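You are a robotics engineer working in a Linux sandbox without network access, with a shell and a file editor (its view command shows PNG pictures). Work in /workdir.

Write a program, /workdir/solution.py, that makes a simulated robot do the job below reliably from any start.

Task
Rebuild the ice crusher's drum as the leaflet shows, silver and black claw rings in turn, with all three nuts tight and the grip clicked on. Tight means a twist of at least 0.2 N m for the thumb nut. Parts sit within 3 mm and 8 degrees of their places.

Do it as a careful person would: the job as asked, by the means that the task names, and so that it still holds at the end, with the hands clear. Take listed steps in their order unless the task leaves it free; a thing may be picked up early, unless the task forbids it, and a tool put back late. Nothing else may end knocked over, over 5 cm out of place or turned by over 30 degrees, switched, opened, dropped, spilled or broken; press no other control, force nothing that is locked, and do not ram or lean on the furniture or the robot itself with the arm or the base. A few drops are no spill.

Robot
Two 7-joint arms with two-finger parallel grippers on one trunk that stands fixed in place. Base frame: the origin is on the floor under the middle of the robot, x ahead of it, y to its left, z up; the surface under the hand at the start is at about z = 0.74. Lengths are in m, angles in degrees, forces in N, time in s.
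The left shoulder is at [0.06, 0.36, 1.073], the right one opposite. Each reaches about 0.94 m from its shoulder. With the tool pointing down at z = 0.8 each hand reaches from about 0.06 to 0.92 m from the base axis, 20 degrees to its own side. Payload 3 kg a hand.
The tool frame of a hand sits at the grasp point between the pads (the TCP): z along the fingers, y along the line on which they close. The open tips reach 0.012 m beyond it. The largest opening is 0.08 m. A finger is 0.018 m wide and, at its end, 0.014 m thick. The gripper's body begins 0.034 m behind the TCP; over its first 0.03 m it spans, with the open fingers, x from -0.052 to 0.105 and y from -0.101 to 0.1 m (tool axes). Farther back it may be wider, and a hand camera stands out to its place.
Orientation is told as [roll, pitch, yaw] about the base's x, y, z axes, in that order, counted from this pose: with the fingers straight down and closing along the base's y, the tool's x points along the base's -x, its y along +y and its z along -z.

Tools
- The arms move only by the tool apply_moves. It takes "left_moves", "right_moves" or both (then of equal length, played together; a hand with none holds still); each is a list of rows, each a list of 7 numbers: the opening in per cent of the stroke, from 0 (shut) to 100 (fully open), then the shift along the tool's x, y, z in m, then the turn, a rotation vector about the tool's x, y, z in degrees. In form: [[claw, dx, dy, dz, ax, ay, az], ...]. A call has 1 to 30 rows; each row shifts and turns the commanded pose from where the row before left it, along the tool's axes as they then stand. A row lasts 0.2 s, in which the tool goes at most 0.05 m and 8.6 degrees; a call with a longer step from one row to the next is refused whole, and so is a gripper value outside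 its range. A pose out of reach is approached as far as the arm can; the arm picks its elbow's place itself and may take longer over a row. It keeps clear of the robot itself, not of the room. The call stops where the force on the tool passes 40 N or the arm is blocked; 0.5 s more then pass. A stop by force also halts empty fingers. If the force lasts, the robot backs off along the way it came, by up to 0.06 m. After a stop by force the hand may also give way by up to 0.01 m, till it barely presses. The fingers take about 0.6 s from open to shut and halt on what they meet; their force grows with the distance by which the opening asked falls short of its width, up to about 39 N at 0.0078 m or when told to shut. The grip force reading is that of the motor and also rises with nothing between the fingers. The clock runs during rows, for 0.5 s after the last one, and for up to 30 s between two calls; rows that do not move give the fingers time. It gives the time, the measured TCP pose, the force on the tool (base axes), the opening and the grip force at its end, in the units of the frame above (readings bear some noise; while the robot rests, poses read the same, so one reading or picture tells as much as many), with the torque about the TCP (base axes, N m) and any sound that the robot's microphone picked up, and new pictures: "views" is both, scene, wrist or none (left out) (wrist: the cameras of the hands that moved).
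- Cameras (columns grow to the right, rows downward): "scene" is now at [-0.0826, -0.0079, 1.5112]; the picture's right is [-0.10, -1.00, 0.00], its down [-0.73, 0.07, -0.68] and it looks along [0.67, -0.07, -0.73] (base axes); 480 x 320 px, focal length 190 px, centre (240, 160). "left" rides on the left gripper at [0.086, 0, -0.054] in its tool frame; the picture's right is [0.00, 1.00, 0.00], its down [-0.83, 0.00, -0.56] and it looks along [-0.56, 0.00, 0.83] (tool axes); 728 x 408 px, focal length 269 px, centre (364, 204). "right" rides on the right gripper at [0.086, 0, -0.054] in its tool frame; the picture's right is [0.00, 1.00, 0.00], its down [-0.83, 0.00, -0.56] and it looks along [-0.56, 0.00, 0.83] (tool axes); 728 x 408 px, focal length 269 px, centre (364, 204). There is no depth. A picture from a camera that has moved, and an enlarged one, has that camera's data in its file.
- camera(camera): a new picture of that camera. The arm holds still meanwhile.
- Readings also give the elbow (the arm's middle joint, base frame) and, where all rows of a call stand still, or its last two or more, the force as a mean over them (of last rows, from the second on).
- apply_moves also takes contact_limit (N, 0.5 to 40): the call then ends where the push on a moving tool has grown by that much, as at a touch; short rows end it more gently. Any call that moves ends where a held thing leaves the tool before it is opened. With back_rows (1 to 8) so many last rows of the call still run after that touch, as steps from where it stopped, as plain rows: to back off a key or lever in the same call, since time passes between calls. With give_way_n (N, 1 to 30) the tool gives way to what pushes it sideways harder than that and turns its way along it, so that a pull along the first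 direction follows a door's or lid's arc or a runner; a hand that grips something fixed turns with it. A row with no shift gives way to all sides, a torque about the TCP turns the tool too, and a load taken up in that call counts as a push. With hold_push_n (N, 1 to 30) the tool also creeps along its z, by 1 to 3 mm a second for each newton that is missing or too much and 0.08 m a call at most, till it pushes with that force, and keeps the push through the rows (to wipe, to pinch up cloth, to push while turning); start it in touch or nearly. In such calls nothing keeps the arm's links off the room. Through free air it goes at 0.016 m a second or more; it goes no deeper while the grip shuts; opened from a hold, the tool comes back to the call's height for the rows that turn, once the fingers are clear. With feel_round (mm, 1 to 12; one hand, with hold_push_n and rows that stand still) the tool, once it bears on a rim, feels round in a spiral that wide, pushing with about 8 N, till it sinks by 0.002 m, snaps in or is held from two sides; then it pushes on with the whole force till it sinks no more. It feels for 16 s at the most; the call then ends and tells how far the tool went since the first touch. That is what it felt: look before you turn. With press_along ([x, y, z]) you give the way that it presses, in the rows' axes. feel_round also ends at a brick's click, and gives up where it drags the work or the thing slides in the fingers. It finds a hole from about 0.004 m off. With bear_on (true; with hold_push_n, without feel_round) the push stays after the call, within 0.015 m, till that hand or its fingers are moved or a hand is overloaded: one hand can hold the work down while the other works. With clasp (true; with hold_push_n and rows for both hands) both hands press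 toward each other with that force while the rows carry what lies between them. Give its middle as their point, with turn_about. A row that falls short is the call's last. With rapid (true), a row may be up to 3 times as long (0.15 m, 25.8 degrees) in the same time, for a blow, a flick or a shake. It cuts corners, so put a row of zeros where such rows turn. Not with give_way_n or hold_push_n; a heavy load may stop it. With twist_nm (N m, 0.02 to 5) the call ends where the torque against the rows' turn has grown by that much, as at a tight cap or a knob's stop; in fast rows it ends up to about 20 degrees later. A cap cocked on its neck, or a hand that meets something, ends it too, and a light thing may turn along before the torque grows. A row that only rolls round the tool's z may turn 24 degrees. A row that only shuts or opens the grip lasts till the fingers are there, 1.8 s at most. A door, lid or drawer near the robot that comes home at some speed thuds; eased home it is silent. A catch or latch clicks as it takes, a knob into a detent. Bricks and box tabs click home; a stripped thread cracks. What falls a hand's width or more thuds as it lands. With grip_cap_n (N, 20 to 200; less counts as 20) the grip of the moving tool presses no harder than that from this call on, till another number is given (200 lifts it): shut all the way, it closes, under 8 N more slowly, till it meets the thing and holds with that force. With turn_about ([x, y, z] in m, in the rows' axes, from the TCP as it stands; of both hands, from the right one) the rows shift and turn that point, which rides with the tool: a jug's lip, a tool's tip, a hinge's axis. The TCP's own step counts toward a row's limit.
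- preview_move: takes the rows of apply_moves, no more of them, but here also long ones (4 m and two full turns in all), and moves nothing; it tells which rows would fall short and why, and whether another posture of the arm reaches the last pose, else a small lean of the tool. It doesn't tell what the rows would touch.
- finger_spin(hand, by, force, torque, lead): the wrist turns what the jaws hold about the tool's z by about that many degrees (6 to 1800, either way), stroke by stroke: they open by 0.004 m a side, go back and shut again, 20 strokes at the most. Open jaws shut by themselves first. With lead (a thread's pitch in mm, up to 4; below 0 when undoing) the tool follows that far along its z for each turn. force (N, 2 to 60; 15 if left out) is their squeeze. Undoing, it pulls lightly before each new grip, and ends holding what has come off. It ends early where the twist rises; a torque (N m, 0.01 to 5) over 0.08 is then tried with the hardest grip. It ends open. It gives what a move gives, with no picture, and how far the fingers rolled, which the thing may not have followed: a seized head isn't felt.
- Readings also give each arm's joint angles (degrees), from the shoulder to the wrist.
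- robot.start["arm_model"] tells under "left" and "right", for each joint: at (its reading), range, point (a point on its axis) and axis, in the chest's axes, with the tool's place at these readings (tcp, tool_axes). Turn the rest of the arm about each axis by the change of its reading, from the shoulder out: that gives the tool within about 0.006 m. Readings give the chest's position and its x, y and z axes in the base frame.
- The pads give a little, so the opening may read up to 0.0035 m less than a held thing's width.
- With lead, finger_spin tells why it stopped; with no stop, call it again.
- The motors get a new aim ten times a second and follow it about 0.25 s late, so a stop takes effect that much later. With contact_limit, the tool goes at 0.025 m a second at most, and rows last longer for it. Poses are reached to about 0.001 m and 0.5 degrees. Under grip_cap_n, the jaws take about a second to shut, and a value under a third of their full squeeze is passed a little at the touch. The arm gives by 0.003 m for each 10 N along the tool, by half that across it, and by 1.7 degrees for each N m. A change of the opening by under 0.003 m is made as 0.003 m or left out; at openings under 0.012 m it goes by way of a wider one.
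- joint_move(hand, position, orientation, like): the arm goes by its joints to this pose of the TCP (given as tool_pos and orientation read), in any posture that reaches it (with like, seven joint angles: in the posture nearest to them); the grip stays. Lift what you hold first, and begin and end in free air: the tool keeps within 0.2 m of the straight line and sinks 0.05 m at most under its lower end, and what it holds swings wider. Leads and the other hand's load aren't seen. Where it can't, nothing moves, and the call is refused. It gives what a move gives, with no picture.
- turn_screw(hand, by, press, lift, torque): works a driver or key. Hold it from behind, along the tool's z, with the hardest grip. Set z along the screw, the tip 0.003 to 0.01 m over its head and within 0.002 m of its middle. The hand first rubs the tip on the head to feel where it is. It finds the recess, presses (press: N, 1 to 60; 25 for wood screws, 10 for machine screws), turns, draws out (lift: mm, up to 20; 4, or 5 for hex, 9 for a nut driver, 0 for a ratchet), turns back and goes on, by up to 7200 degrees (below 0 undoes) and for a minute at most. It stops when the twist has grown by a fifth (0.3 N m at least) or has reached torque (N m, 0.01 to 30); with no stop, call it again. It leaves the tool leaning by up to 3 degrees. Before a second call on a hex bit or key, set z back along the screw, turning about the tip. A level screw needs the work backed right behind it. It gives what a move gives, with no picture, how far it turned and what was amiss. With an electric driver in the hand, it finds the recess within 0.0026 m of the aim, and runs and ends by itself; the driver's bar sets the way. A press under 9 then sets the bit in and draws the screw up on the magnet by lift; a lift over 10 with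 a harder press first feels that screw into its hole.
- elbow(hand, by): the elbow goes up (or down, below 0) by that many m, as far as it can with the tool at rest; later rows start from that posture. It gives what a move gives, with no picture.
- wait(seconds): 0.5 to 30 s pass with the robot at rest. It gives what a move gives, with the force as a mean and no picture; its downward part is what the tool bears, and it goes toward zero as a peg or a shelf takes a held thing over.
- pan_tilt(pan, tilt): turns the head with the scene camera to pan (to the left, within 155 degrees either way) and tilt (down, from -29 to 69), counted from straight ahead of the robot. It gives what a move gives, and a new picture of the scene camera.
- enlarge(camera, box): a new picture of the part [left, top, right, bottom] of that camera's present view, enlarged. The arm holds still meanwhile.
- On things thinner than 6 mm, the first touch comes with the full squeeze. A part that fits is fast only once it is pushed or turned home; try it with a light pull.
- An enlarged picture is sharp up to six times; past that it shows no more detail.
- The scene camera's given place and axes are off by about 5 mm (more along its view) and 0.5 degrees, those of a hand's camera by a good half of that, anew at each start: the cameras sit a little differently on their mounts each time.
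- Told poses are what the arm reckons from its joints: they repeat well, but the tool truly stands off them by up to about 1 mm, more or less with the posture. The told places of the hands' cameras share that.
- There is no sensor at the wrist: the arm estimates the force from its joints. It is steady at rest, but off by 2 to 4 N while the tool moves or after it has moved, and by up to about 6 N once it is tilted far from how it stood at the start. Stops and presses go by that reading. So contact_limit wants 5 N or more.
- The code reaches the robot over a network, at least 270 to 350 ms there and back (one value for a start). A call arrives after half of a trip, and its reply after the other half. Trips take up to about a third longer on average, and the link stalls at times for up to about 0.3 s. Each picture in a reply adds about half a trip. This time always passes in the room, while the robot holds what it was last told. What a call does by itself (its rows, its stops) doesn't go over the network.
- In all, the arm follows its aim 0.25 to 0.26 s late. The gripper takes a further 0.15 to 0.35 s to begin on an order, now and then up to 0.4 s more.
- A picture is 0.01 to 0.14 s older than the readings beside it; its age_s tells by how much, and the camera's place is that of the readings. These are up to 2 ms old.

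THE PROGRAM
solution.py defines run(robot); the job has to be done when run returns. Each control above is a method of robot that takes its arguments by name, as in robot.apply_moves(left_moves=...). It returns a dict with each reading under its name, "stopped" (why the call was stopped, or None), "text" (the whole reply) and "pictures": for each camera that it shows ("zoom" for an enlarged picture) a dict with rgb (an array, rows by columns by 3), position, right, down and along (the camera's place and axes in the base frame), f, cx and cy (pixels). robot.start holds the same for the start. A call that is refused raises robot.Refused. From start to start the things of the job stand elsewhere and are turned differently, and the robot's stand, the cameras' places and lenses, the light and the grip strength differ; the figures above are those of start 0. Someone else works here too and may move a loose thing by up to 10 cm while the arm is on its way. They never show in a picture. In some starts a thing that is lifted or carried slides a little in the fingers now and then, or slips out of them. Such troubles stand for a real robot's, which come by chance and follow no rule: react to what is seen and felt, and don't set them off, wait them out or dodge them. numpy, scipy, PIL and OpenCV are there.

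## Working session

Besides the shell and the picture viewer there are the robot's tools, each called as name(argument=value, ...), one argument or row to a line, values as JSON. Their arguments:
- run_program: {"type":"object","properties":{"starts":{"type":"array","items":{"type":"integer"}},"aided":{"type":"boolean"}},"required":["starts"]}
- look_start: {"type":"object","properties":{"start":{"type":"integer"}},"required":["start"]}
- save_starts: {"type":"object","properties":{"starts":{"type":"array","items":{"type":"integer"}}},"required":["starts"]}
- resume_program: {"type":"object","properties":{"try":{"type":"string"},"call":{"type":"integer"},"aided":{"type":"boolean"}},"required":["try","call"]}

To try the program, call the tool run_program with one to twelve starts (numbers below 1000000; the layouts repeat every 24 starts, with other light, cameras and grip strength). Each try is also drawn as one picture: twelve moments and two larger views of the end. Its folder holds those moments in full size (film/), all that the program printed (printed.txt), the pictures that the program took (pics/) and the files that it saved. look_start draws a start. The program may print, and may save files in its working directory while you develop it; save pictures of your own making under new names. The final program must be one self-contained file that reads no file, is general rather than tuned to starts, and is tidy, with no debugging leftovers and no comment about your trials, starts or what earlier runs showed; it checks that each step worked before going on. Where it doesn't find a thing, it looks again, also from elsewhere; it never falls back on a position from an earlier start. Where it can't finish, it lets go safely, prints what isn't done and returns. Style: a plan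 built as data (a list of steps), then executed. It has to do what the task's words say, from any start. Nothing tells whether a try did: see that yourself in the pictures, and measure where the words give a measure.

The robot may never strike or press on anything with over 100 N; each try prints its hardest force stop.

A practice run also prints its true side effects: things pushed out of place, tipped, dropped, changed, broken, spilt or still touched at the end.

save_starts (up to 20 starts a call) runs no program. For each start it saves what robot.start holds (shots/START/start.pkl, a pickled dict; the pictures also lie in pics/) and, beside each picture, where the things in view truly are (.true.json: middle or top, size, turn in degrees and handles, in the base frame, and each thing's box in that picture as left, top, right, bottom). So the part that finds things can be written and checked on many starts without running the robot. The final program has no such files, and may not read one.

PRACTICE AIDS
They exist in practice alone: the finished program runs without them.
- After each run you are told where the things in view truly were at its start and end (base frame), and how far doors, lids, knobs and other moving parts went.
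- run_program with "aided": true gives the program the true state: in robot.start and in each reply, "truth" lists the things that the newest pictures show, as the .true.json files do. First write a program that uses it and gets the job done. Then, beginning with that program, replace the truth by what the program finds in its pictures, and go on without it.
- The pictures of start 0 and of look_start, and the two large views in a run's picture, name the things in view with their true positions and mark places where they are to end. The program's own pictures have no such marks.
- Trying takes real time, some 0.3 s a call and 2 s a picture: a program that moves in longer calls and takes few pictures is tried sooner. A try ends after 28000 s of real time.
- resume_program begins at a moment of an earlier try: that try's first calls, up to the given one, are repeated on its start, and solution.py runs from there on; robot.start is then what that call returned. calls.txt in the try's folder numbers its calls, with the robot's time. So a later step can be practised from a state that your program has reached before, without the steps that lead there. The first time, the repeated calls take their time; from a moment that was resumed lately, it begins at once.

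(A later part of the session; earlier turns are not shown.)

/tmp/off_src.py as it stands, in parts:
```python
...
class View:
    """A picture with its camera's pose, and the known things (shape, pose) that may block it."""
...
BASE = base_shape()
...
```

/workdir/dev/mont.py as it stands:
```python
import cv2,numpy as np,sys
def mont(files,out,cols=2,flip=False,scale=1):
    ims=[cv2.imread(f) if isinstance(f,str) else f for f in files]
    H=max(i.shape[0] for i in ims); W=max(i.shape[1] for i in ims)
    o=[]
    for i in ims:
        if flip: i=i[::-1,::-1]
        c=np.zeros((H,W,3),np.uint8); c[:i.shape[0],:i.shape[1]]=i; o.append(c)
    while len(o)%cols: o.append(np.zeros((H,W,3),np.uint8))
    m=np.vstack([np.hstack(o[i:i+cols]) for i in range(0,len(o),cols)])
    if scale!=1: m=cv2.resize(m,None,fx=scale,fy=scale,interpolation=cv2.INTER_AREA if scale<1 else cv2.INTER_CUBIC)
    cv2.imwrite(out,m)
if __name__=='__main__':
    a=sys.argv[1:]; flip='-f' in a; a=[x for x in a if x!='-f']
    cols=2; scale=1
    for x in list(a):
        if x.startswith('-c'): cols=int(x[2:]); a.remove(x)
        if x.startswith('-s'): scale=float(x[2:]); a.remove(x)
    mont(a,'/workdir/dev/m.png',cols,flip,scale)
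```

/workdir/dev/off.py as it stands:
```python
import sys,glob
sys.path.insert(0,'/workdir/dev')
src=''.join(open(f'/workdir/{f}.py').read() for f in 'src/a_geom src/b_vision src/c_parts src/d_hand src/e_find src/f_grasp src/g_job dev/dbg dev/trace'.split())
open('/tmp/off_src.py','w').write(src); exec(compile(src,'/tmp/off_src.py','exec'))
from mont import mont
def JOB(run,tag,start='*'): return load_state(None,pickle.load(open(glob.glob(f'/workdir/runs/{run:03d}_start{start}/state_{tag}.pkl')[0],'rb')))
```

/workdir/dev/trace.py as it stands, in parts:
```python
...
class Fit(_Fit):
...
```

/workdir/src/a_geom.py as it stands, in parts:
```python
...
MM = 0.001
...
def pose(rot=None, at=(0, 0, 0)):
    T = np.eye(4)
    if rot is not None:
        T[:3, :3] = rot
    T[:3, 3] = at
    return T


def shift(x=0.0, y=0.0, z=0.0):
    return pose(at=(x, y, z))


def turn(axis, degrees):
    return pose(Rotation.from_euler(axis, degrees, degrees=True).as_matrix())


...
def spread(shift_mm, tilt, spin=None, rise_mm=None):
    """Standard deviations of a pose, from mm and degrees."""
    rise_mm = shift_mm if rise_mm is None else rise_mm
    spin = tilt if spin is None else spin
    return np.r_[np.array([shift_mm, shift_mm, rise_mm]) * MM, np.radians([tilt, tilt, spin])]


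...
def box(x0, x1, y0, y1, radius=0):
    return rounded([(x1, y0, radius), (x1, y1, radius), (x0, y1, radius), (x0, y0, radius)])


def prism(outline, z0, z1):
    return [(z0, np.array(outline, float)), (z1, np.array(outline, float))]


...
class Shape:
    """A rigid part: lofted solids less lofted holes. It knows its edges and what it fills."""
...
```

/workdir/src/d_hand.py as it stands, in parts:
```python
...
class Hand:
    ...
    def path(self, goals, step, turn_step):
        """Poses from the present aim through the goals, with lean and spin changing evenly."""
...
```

View /workdir/dev/m.png

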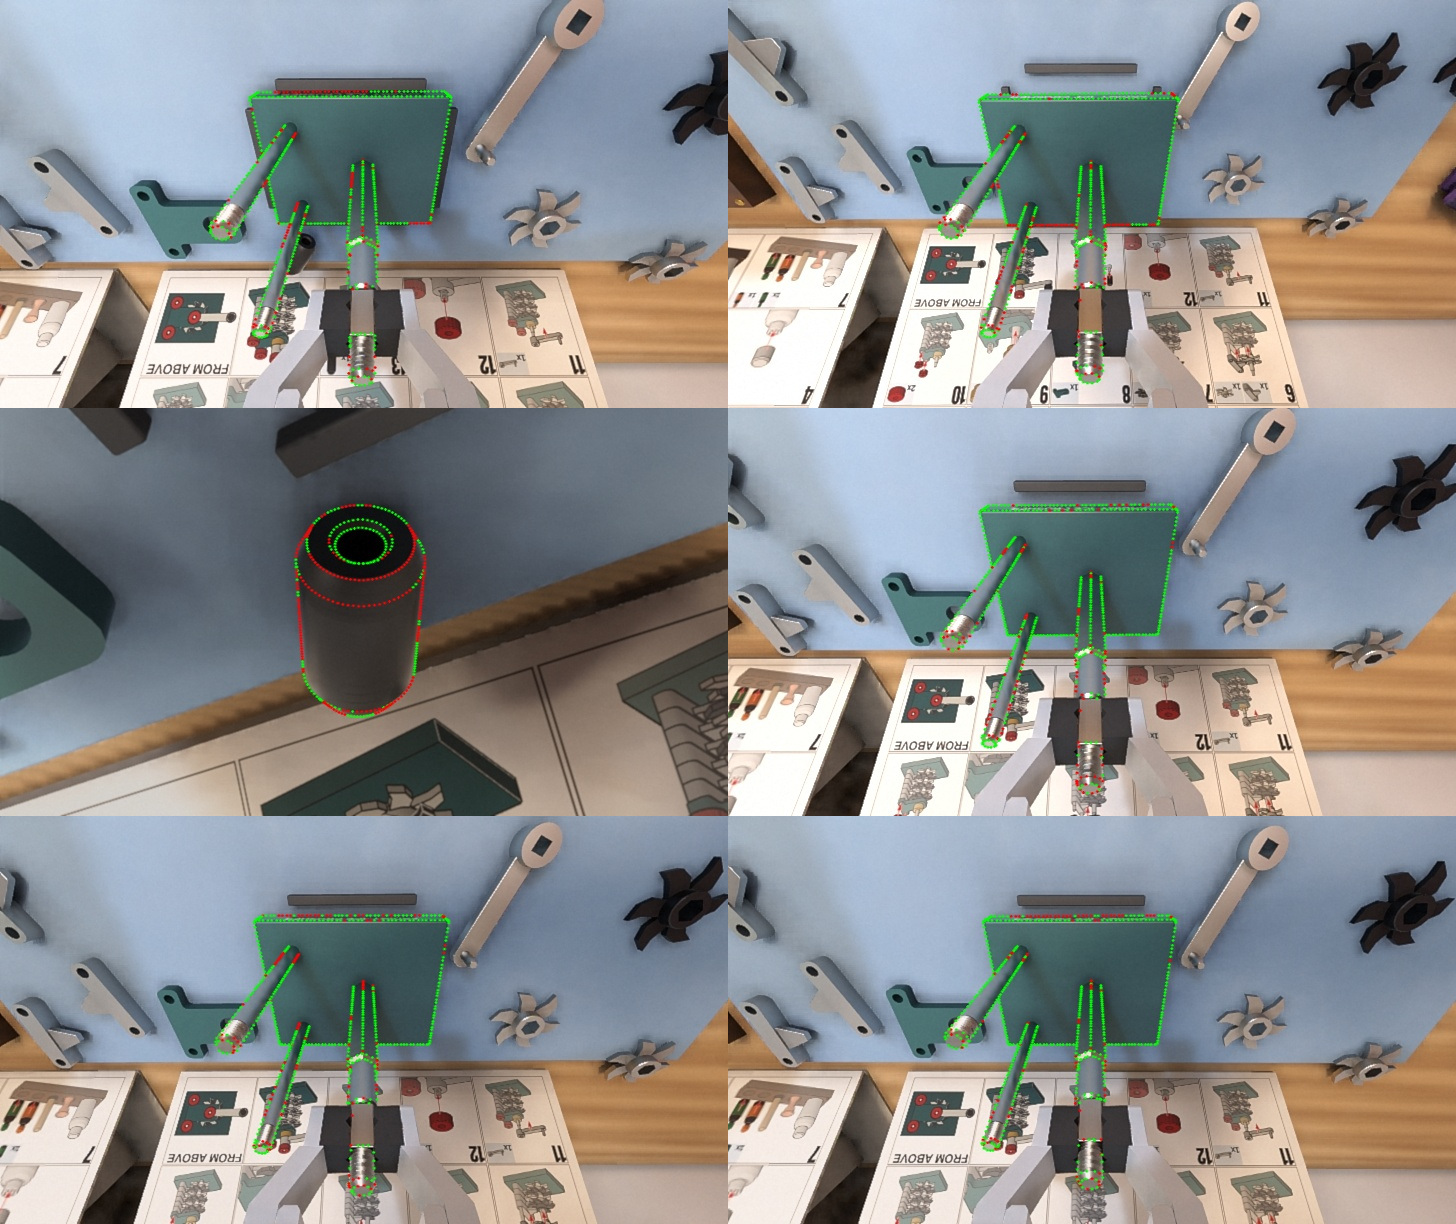

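```bash
cd /workdir/dev && cat > t30.py <<'EOF'
from off import *
import json
d='/workdir/runs/025_start3/pics/'
mounts={'left':[0.6,-3.04,-1.78,0.05,0.07,0.13],'right':[0.3,-1.5,-7.62,-0.09,-0.05,-0.15]}
def V(n,side):
    j=json.load(open(d+n+'.json')); j['rgb']=cv2.imread(d+n+'.png')[:,:,::-1]; m=np.array(mounts[side])
    return View({k:(np.array(v) if isinstance(v,list) else v) for k,v in j.items()},pose(Rotation.from_euler('xyz',m[3:],degrees=True).as_matrix(),m[:3]*MM))
vs=[V('060_zoom','left'),V('063_zoom','left'),V('076_zoom','right'),V('080_zoom','right'),V('105_zoom','left'),V('103_zoom','left')]
B=shift(.70804,.01474,.76563)@turn('z',-89.74)
ims=[]
for h in (4,6,8,10):
    for t in (8,10):
        g=0.5; x0,x1,y=-55,70,50
        S=Shape([prism(box(x0+13,x1-13,s*(y+g)+min(0,s*t),s*(y+g)+max(0,s*t)),-14,-14+h) for s in(1,-1)]+[prism(box(x0-g-t,x0-g,-38,38),-14,-14+h),prism(box(x1+g,x1+g+t,-38,38),-14,-14+h)])
        print(h,t,[ '%.2f'%Fit(S,B,[v],spread(0.5,0.1),(1.5,0.7,0.4),blocks=[(BASE,B)] if k==0 else []).score for k,v in enumerate(vs)])
for v in (vs[0],vs[2],vs[3],vs[5]):
    im=cv2.resize(v.rgb[:,:,::-1],None,fx=1.1,fy=1.1); ims.append(im)
mont(ims,'m.png',2)
EOF
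python3 t30.py; python3 - <<'EOF'
import cv2,sys
sys.path.insert(0,'/workdir/dev')
from mont import mont
d='/workdir/runs/025_start3/pics/'
a=cv2.imread(d+'060_zoom.png')[60:240,220:480]; b=cv2.imread(d+'063_zoom.png')[40:220,230:490]; c=cv2.imread(d+'127_zoom.png'); e=cv2.imread(d+'103_zoom.png')
mont([cv2.resize(x,None,fx=3,fy=3,interpolation=cv2.INTER_CUBIC) for x in (a,b)]+[cv2.imread(d+'080_zoom.png'),cv2.imread(d+'076_zoom.png')],'/workdir/dev/m.png',2)
EOF
```

```text
4 8 ['0.72', '0.18', '0.29', '0.33', '0.20', '0.50']
4 10 ['0.21', '0.11', '0.17', '0.24', '0.15', '0.42']
6 8 ['0.41', '0.17', '0.28', '0.20', '0.14', '0.48']
6 10 ['0.15', '0.10', '0.13', '0.16', '0.16', '0.36']
8 8 ['0.37', '0.15', '0.12', '0.08', '0.13', '0.24']
8 10 ['0.42', '0.10', '0.10', '0.09', '0.22', '0.49']
10 8 ['0.30', '0.13', '0.06', '0.05', '0.14', '0.40']
10 10 ['0.46', '0.12', '0.03', '0.04', '0.30', '0.32']
```

View /workdir/dev/m.png

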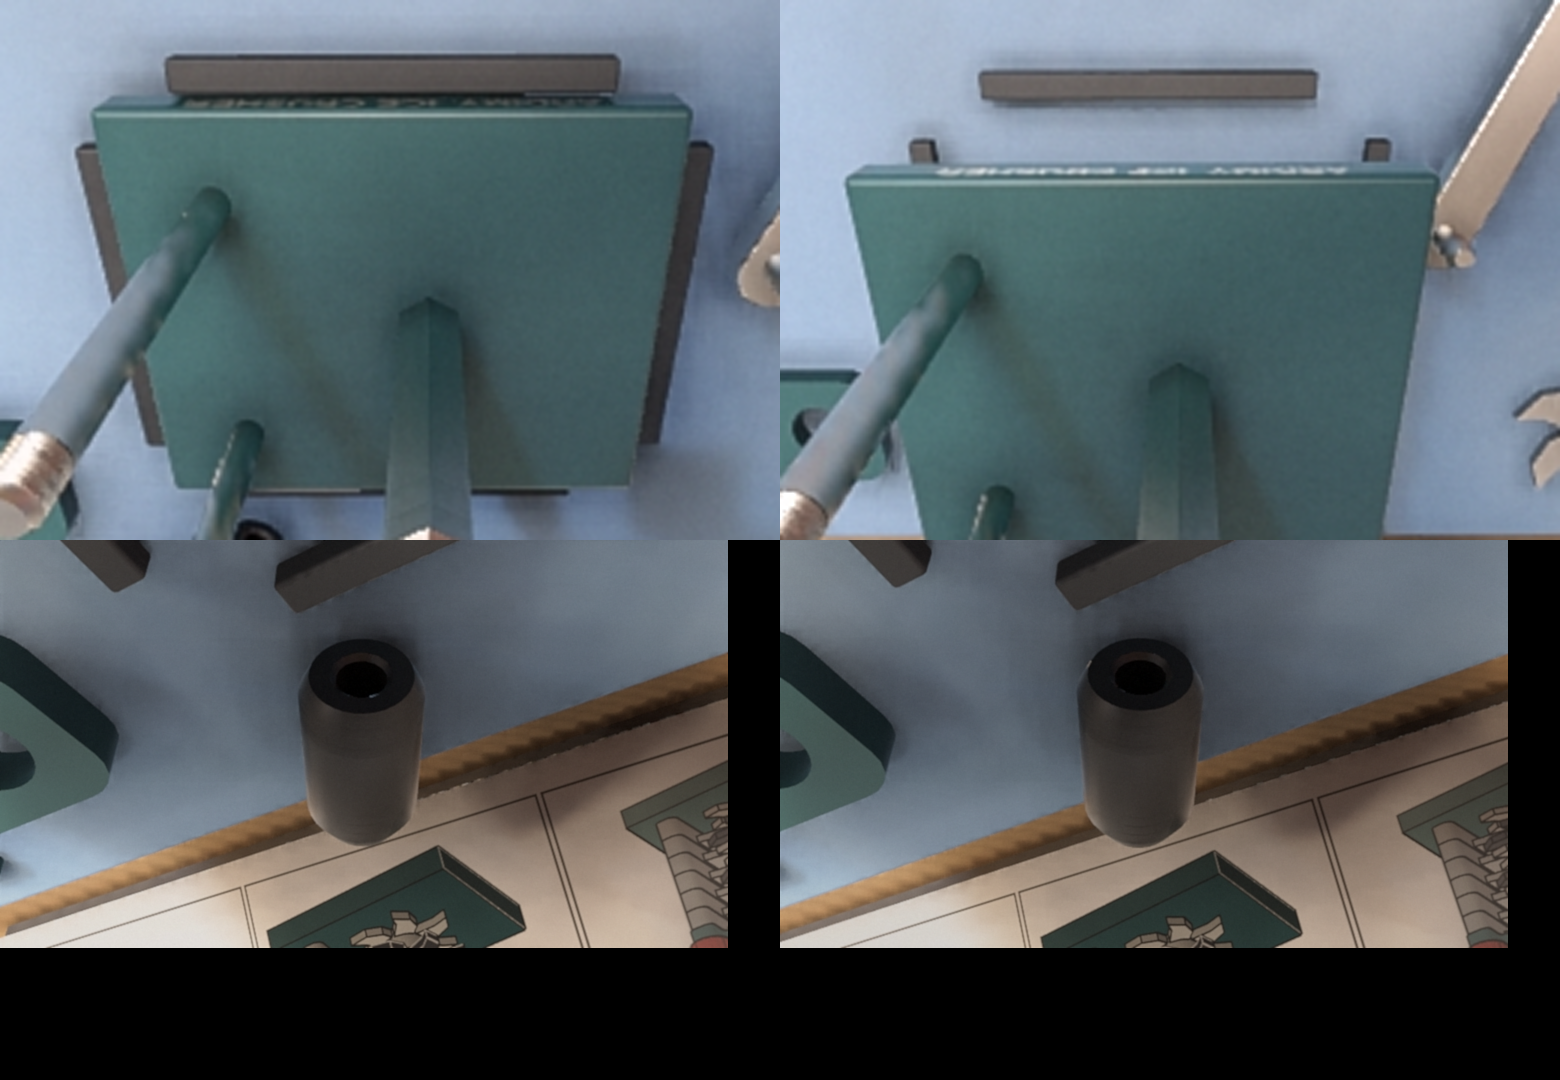

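```bash
cd /workdir; wc -l src/*.py; cat src/a_geom.py src/b_vision.py
```

```text
  212 src/a_geom.py
  166 src/b_vision.py
   69 src/c_parts.py
   51 src/c_parts_dev.py
  237 src/d_hand.py
  303 src/e_find.py
   90 src/f_grasp.py
  642 src/g_job.py
   15 src/h_run.py
 1785 total
import heapq
import re
from contextlib import suppress
from functools import cached_property, lru_cache
from itertools import islice, product
from typing import NamedTuple

import cv2
import numpy as np
from scipy.sparse.csgraph import connected_components
from scipy.spatial import cKDTree
from scipy.spatial.transform import Rotation

MM = 0.001
SHARP = np.cos(np.radians(22))
UP = np.array([0.0, 0.0, 1.0])


# ---------------------------------------------------------------- poses

def unit(v):
    v = np.asarray(v, float)
    return v / np.maximum(np.linalg.norm(v, axis=-1, keepdims=True), 1e-12)


def pose(rot=None, at=(0, 0, 0)):
    T = np.eye(4)
    if rot is not None:
        T[:3, :3] = rot
    T[:3, 3] = at
    return T


def shift(x=0.0, y=0.0, z=0.0):
    return pose(at=(x, y, z))


def turn(axis, degrees):
    return pose(Rotation.from_euler(axis, degrees, degrees=True).as_matrix())


def inv(T):
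    return pose(T[:3, :3].T, -T[:3, :3].T @ T[:3, 3])


def put(T, points):
    return np.asarray(points, float) @ T[:3, :3].T + T[:3, 3]


def rotvec(R):
    return Rotation.from_matrix(R[:3, :3]).as_rotvec()


def nudged(T, step):
    """T shifted by step[:3] and turned by step[3:] about its own origin, in the outer axes."""
    return pose(Rotation.from_rotvec(step[3:6]).as_matrix() @ T[:3, :3], T[:3, 3] + step[:3])


def gap(T, S):
    """The step that takes S to T."""
    return np.r_[T[:3, 3] - S[:3, 3], rotvec(T[:3, :3] @ S[:3, :3].T)]


def apart(T, S):
    """Distance in m and angle in degrees between two poses."""
    step = gap(T, S)
    return np.linalg.norm(step[:3]), np.degrees(np.linalg.norm(step[3:]))


def angle(a, b):
    return np.degrees(np.arccos(np.clip(unit(a) @ unit(b), -1, 1)))


def heading(v):
    return np.degrees(np.arctan2(v[1], v[0]))


def wrap(degrees, period=360.0):
    return (degrees + period / 2) % period - period / 2


def scattered(points, count):
    """Indices of so many points, spread as far apart as can be."""
    chosen, distance = [], np.linalg.norm(points - points.mean(0), axis=1)
    for _ in range(count):
        chosen.append(distance.argmax())
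        distance = np.minimum(distance, np.linalg.norm(points - points[chosen[-1]], axis=1))
    return np.array(chosen)


def spread(shift_mm, tilt, spin=None, rise_mm=None):
    """Standard deviations of a pose, from mm and degrees."""
    rise_mm = shift_mm if rise_mm is None else rise_mm
    spin = tilt if spin is None else spin
    return np.r_[np.array([shift_mm, shift_mm, rise_mm]) * MM, np.radians([tilt, tilt, spin])]


# ---------------------------------------------------------------- shapes (drawn in mm)

def ngon(radius, sides=40, phase=0.0, at=(0, 0)):
    a = np.radians(phase + np.arange(sides) * 360.0 / sides)
    return np.c_[np.cos(a), np.sin(a)] * radius + at


def rounded(corners):
    """Outline through corners (x, y, radius), counter-clockwise."""
    corners, points = np.array(corners, float), []
    for before, here, after in zip(np.roll(corners, 1, 0), corners, np.roll(corners, -1, 0)):
        a, b, radius = unit(before[:2] - here[:2]), unit(after[:2] - here[:2]), here[2]
        if radius == 0:
            points.append(here[:2])
            continue
        half = np.arccos(a @ b) / 2
        centre = here[:2] + unit(a + b) * radius / np.sin(half)
        first, last = (heading(here[:2] + d * radius / np.tan(half) - centre) for d in (a, b))
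        arc = np.radians(first + np.linspace(0, 1, 8) * wrap(last - first))
        points += list(centre + radius * np.c_[np.cos(arc), np.sin(arc)])
    return np.array(points)


def box(x0, x1, y0, y1, radius=0):
    return rounded([(x1, y0, radius), (x1, y1, radius), (x0, y1, radius), (x0, y0, radius)])


def prism(outline, z0, z1):
    return [(z0, np.array(outline, float)), (z1, np.array(outline, float))]


def lathe(profile, sides=40, phase=0.0, at=(0, 0)):
    return [(z, ngon(radius, sides, phase, at)) for z, radius in profile]


class Shape:
    """A rigid part: lofted solids less lofted holes. It knows its edges and what it fills."""

    def __init__(self, solids, holes=(), cell=0.4, spacing=0.8, blank=()):
        self.cell = cell * MM
        corners = np.vstack([np.c_[o, np.full(len(o), z)] for s in [*solids, *blank] for z, o in s]) * MM
        self.low, self.high = corners.min(0), corners.max(0)
        self.middle = (self.low + self.high) / 2
        self.radius = np.linalg.norm(corners - self.middle, axis=1).max()
        self.origin = self.low - 2 * self.cell
        self.grid = np.zeros(np.ceil((self.high - self.origin) / self.cell).astype(int)[::-1] + 3, np.uint8)
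        for lofts, value in ((solids, 1), (blank, 1), (holes, 0)):
            for loft in lofts:
                self._paint(loft, value)
        rows = np.vstack([self._edges(s, 1, spacing) for s in solids] + [self._edges(h, -1, spacing) for h in holes])
        points, normals = rows[:, :3] * MM, rows[:, 6:12].reshape(-1, 2, 3)
        outside = ~self.fills(points + unit(normals.sum(1)) * 1.8 * self.cell)
        rows = rows[outside]
        self.points, self.tangents = rows[:, :3] * MM, rows[:, 3:6]
        self.sides = rows[:, 6:12].reshape(-1, 2, 3)
        self.sharp = (self.sides[:, 0] * self.sides[:, 1]).sum(1) < SHARP
        self.core = self.grid
        for axis in range(3):
            self.core = self.core & np.roll(self.core, 1, axis) & np.roll(self.core, -1, axis)
        stride = max(1, round(2.0 / cell))
        self.bulk = np.argwhere(self.core[::stride, ::stride, ::stride])[:, ::-1] * stride * self.cell + self.origin

    def _paint(self, loft, value):
        for k in range(len(self.grid)):
            z = (self.origin[2] + k * self.cell) / MM
            for (z0, a), (z1, b) in zip(loft, loft[1:]):
                if z0 <= z <= z1 and z1 > z0:
                    outline = ((a + (b - a) * (z - z0) / (z1 - z0)) * MM - self.origin[:2]) / self.cell
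                    cv2.fillPoly(self.grid[k], [np.round(outline * 16).astype(np.int32)], value, shift=4)

    @staticmethod
    def _edges(loft, sign, spacing):
        """Rows of point, tangent and the normals of the two faces that meet there."""
        levels = np.array([np.c_[o, np.full(len(o), z)] for z, o in loft])
        ahead = np.roll(levels, -1, 1)
        faces = sign * unit(np.cross(ahead[:-1] - levels[:-1], levels[1:] - levels[:-1]))
        cap = np.broadcast_to(UP, levels[:1].shape)
        bands = np.concatenate([-cap, faces, cap])
        starts, ends, left, right = (np.vstack([a.reshape(-1, 3), b.reshape(-1, 3)]) for a, b in (
            (levels, levels[:-1]), (ahead, levels[1:]), (bands[:-1], faces), (bands[1:], np.roll(faces, 1, 1))))
        counts = np.maximum(1, np.round(np.linalg.norm(ends - starts, axis=1) / spacing)).astype(int)
        edge = np.repeat(np.arange(len(counts)), counts)
        along = np.concatenate([(np.arange(n) + 0.5) / n for n in counts])[:, None]
        run = (ends - starts)[edge]
        rows = np.c_[starts[edge] + along * run, unit(run), left[edge], right[edge]]
        return rows if sign > 0 else rows[(left * right).sum(1)[edge] < SHARP]

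    def corners(self, margin):
        return np.stack(np.meshgrid(*zip(self.low - margin, self.high + margin)), -1).reshape(-1, 3)

    def fills(self, points, grid=None):
        grid = self.grid if grid is None else grid
        index = np.rint((points - self.origin) / self.cell).astype(np.int32)
        index = np.clip(index, 0, np.array(grid.shape[::-1]) - 1)
        return grid[index[..., 2], index[..., 1], index[..., 0]] > 0

    def hides(self, points, eye):
        """Which of the points this shape hides from the eye; all in its own frame."""
        rays = unit(eye - points)
        safe = np.where(np.abs(rays) < 1e-9, 1e-9, rays)
        a, b = (self.low - points) / safe, (self.high - points) / safe
        near, far = np.maximum(np.minimum(a, b).max(1), self.cell), np.maximum(a, b).min(1)
        hidden, hit = np.zeros(len(points), bool), far > near
        if hit.any():
            steps = int(min(110, (far - near)[hit].max() / self.cell / 1.5 + 2))
            depth = near[hit, None] + (far - near)[hit, None] * np.linspace(0, 1, steps)
            hidden[hit] = self.fills(points[hit, None] + rays[hit, None] * depth[..., None], self.core).any(1)
        return hidden

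    def outline(self, eye):
        """Indices of the edge points that show from the eye."""
        facing = (self.sides * unit(eye - self.points)[:, None]).sum(2)
        front = facing > 0
        shown = np.flatnonzero((front[:, 0] != front[:, 1]) | (self.sharp & front.all(1)))
        return shown[~self.hides(self.points[shown] + unit(self.sides[shown].sum(1)) * self.cell / 2, eye)]


# ---------------------------------------------------------------- pictures and edge fitting

def sample(image, pixels):
    flat = pixels.reshape(len(pixels), -1, 2).astype(np.float32)
    values = cv2.remap(image, flat, None, cv2.INTER_LINEAR, borderMode=cv2.BORDER_REPLICATE)
    return values.reshape(*pixels.shape[:-1], -1)


def edge_field(image, blur):
    """Cosine and sine of twice the edges' normal direction, of length 1 on a clear edge and 0 on none."""
    dx, dy = (cv2.Sobel(image, cv2.CV_32F, *order, scale=1 / 8) for order in ((1, 0), (0, 1)))
    power = cv2.GaussianBlur((dx * dx + dy * dy).sum(2), (0, 0), 1.0)
    field = np.dstack([(dx * dx - dy * dy).sum(2), 2 * (dx * dy).sum(2)]) / (power + 12)[..., None]
    return cv2.GaussianBlur(field, (0, 0), blur)


class View:
    """A picture with its camera's pose, and the known things (shape, pose) that may block it."""

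    def __init__(self, picture, mount=np.eye(4), blocks=()):
        axes = np.stack([picture["right"], picture["down"], picture["along"]], 1)
        self.told = pose(Rotation.from_matrix(axes).as_matrix(), picture["position"])
        self.camera = self.told @ mount
        self.f, self.centre = picture["f"], np.array([picture["cx"], picture["cy"]]) - 0.5
        self.rgb = np.ascontiguousarray(picture["rgb"])
        self.size = np.array(self.rgb.shape[1::-1])
        self.blocks = list(blocks)

    @property
    def eye(self):
        return self.camera[:3, 3]

    @cached_property
    def colours(self):
        """log2 of red to green, blue to green, and green, counted from the colour of the blue mat."""
        rgb = self.rgb.astype(np.float32) + 2
        red, green, blue = rgb.transpose(2, 0, 1)
        bluish = rgb[(blue > 1.15 * red) & (blue > green) & (green > 1.05 * red) & (green > 50)]
        tones = np.log2(rgb / np.median(bluish if len(bluish) > 2000 else rgb.reshape(-1, 3), axis=0))
        return (tones[..., [0, 2, 1]] - tones[..., 1:2] * [1, 1, 0]).astype(np.float32)

    def project(self, points):
        local = put(inv(self.camera), points)
        return local[..., :2] / np.maximum(local[..., 2:], 1e-3) * self.f + self.centre

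    def within(self, pixels, margin=3):
        return ((pixels >= margin) & (pixels < self.size - margin)).all(-1)

    def blocked(self, points, blocks=()):
        hidden = np.zeros(len(points), bool)
        for shape, T in [*self.blocks, *blocks]:
            back = inv(T)
            hidden |= shape.hides(put(back, points), put(back, self.eye))
        return hidden

    @lru_cache(maxsize=12)
    def smooth(self, blur):
        return cv2.GaussianBlur(np.sqrt(self.rgb.astype(np.float32) + 8) * 16, (0, 0), blur)

    @lru_cache(maxsize=12)
    def grain(self, blur):
        return edge_field(self.smooth(0.7), blur)


class Edges:
    """The edge points of a posed shape in one view, each with the picture's edges found across it."""

    def __init__(self, shape, T, view, reach, blocks=(), most=500):
        index = shape.outline(put(inv(T), view.eye))
        self.whole = max(len(index), 1)
        index = index[view.within(view.project(put(T, shape.points[index])))]
        stride = max(1.0, len(index) / most)
        index = index[np.arange(0, len(index) - 0.5, stride).astype(int)]
        index = index[~view.blocked(put(T, shape.points[index]), blocks)]
        points, tangents = put(T, shape.points[index]), shape.tangents[index] @ T[:3, :3].T
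        pixels = view.project(points)
        run = (view.project(points + tangents * 0.1 * MM) - pixels) / (0.1 * MM)
        self.scale = view.f / np.linalg.norm(put(T, shape.middle) - view.eye)
        keep = np.linalg.norm(run, axis=1) > 0.25 * self.scale
        self.view, self.index, self.points = view, index[keep], shape.points[index[keep]]
        self.seen = len(self.index) * stride / self.whole
        self.pixels, along = pixels[keep], unit(run[keep])
        self.normals = along[:, ::-1] * [1, -1]
        self.found = self._search(along, max(reach * self.scale, 2.0)) if keep.any() else np.zeros((0, 1))

    def _search(self, along, reach):
        step = max(0.5, reach / 20)
        across = np.arange(-np.ceil(reach / step) - 3, np.ceil(reach / step) + 3.5) * step
        lengthwise = np.array([-1.0, -0.5, 0.0, 0.5, 1.0]) * np.clip(0.5 * MM * self.scale, 1.0, 4.0)
        spots = (self.pixels[:, None, None] + self.normals[:, None, None] * across[None, :, None, None]
                 + along[:, None, None] * lengthwise[None, None, :, None])
        strips = sample(self.view.smooth(0.7 if step < 0.9 else 1.3), spots)
        lines = strips.mean(2)
        slope = np.linalg.norm(lines[:, 2:] - lines[:, :-2], axis=2) / (2 * step)
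        askew = np.linalg.norm(strips[:, 1:-1, 3:].mean(2) - strips[:, 1:-1, :2].mean(2), axis=2) / (1.5 * lengthwise[-1])
        a, b, c = slope[:, :-2], slope[:, 1:-1], slope[:, 2:]
        width = 2 * int(3 / step) + 1
        nearby = cv2.dilate(b, np.ones((1, width), np.uint8))
        peak = (b >= a) & (b > c) & (b > 1.6) & (b > 0.5 * nearby) & (b > 1.5 * askew[:, 1:-1])
        where = across[2:-2] + step * 0.5 * (a - c) / np.minimum(a - 2 * b + c, -1e-6)
        order = np.argsort(-np.where(peak, b, 0), axis=1)[:, :4]
        take = lambda values: np.take_along_axis(values, order, 1)
        self.strength = take(b)
        return np.where(take(peak), take(where), 1e4)

    def misses(self, T):
        """Distance (px) to the nearest edge found, its weight, and its derivative by the pose."""
        view, points = self.view, put(T, self.points)
        local = put(inv(view.camera), points)
        depth = np.maximum(local[:, 2:], 1e-3)
        moved = ((local[:, :2] / depth * view.f + view.centre - self.pixels) * self.normals).sum(1)
        misses = self.found - moved[:, None]
        rows, best = np.arange(len(points)), np.abs(misses).argmin(1)
        slope = np.c_[self.normals, -(self.normals * local[:, :2] / depth).sum(1)] * view.f / depth
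        slope = slope @ view.camera[:3, :3].T
        weight = np.clip(self.strength[rows, best] / 6.0, 0.2, 1.0) if len(rows) else np.zeros(0)
        return misses[rows, best], weight, np.c_[slope, np.cross(points - T[:3, 3], slope)]


def aligned(shape, T, views, ranges, blocks=(), step=1.0):
    """T shifted, by up to the ranges (mm) along the outer axes, to where the views show its edges best."""
    axes = [np.linspace(-r, r, 2 * int(np.ceil(r / step)) + 1) for r in ranges]
    shifts = np.stack(np.meshgrid(*axes), -1).reshape(-1, 3) * MM
    merit = -0.02 * ((shifts / (np.array(ranges) * MM + 1e-9)) ** 2).sum(1)
    for view in views:
        edges = Edges(shape, T, view, 0, blocks, 90)
        if len(edges.pixels):
            middle = put(T, shape.middle)
            moves = view.project(middle + shifts) - view.project(middle)
            field = sample(view.grain(max(0.5, round(step * MM * edges.scale) / 2)), edges.pixels[:, None] + moves)
            nx, ny = edges.normals.T[..., None]
            merit += (field[..., 0] * (nx * nx - ny * ny) + field[..., 1] * 2 * nx * ny).mean(0) / len(views)
    return shift(*shifts[merit.argmax()]) @ T


class Fit:
    """A shape's pose fitted to views.

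    score is the share of its shown edges that the pictures bear out, with the weakest direction counting half.
    """

    def __init__(self, shape, start, views, doubt, reaches=(3.0, 1.5, 0.7, 0.4), blocks=(), prior=None, most=500):
        self.shape, self.pose, self.views = shape, start.copy(), views
        prior = start if prior is None else prior
        pull = np.diag(1 / np.asarray(doubt) ** 2) if np.ndim(doubt) == 1 else np.linalg.inv(doubt)
        self.information = pull
        for reach in reaches:
            self.edges = [Edges(shape, self.pose, view, reach * MM, blocks, most) for view in views]
            for shrink in (1.0, 0.8, 0.6, 0.5, 0.4):
                matrix, push = pull.copy(), pull @ gap(prior, self.pose)
                for edges in self.edges:
                    miss, weight, slope = edges.misses(self.pose)
                    band = max(reach * MM * edges.scale * shrink, 1.2)
                    weight = weight * np.clip(1 - (miss / band) ** 2, 0, 1) ** 2 / (band * 0.6) ** 2
                    weight *= min(1.0, 150 / max(len(miss), 1))
                    matrix += slope.T @ (slope * weight[:, None])
                    push += slope.T @ (weight * miss)
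                self.pose = nudged(self.pose, np.linalg.solve(matrix, push))
                self.information = matrix
        hits = np.concatenate([np.abs(e.misses(self.pose)[0]) < max(1.0, 0.22 * MM * e.scale) for e in self.edges])
        across = (np.vstack([e.normals for e in self.edges]) @ ngon(1, 16)[:8].T) ** 4
        shares = across[hits].sum(0) / np.maximum(across.sum(0), 6)
        self.score = (shares.mean() + shares.min()) / 2
        self.seen = max(e.seen for e in self.edges)
```

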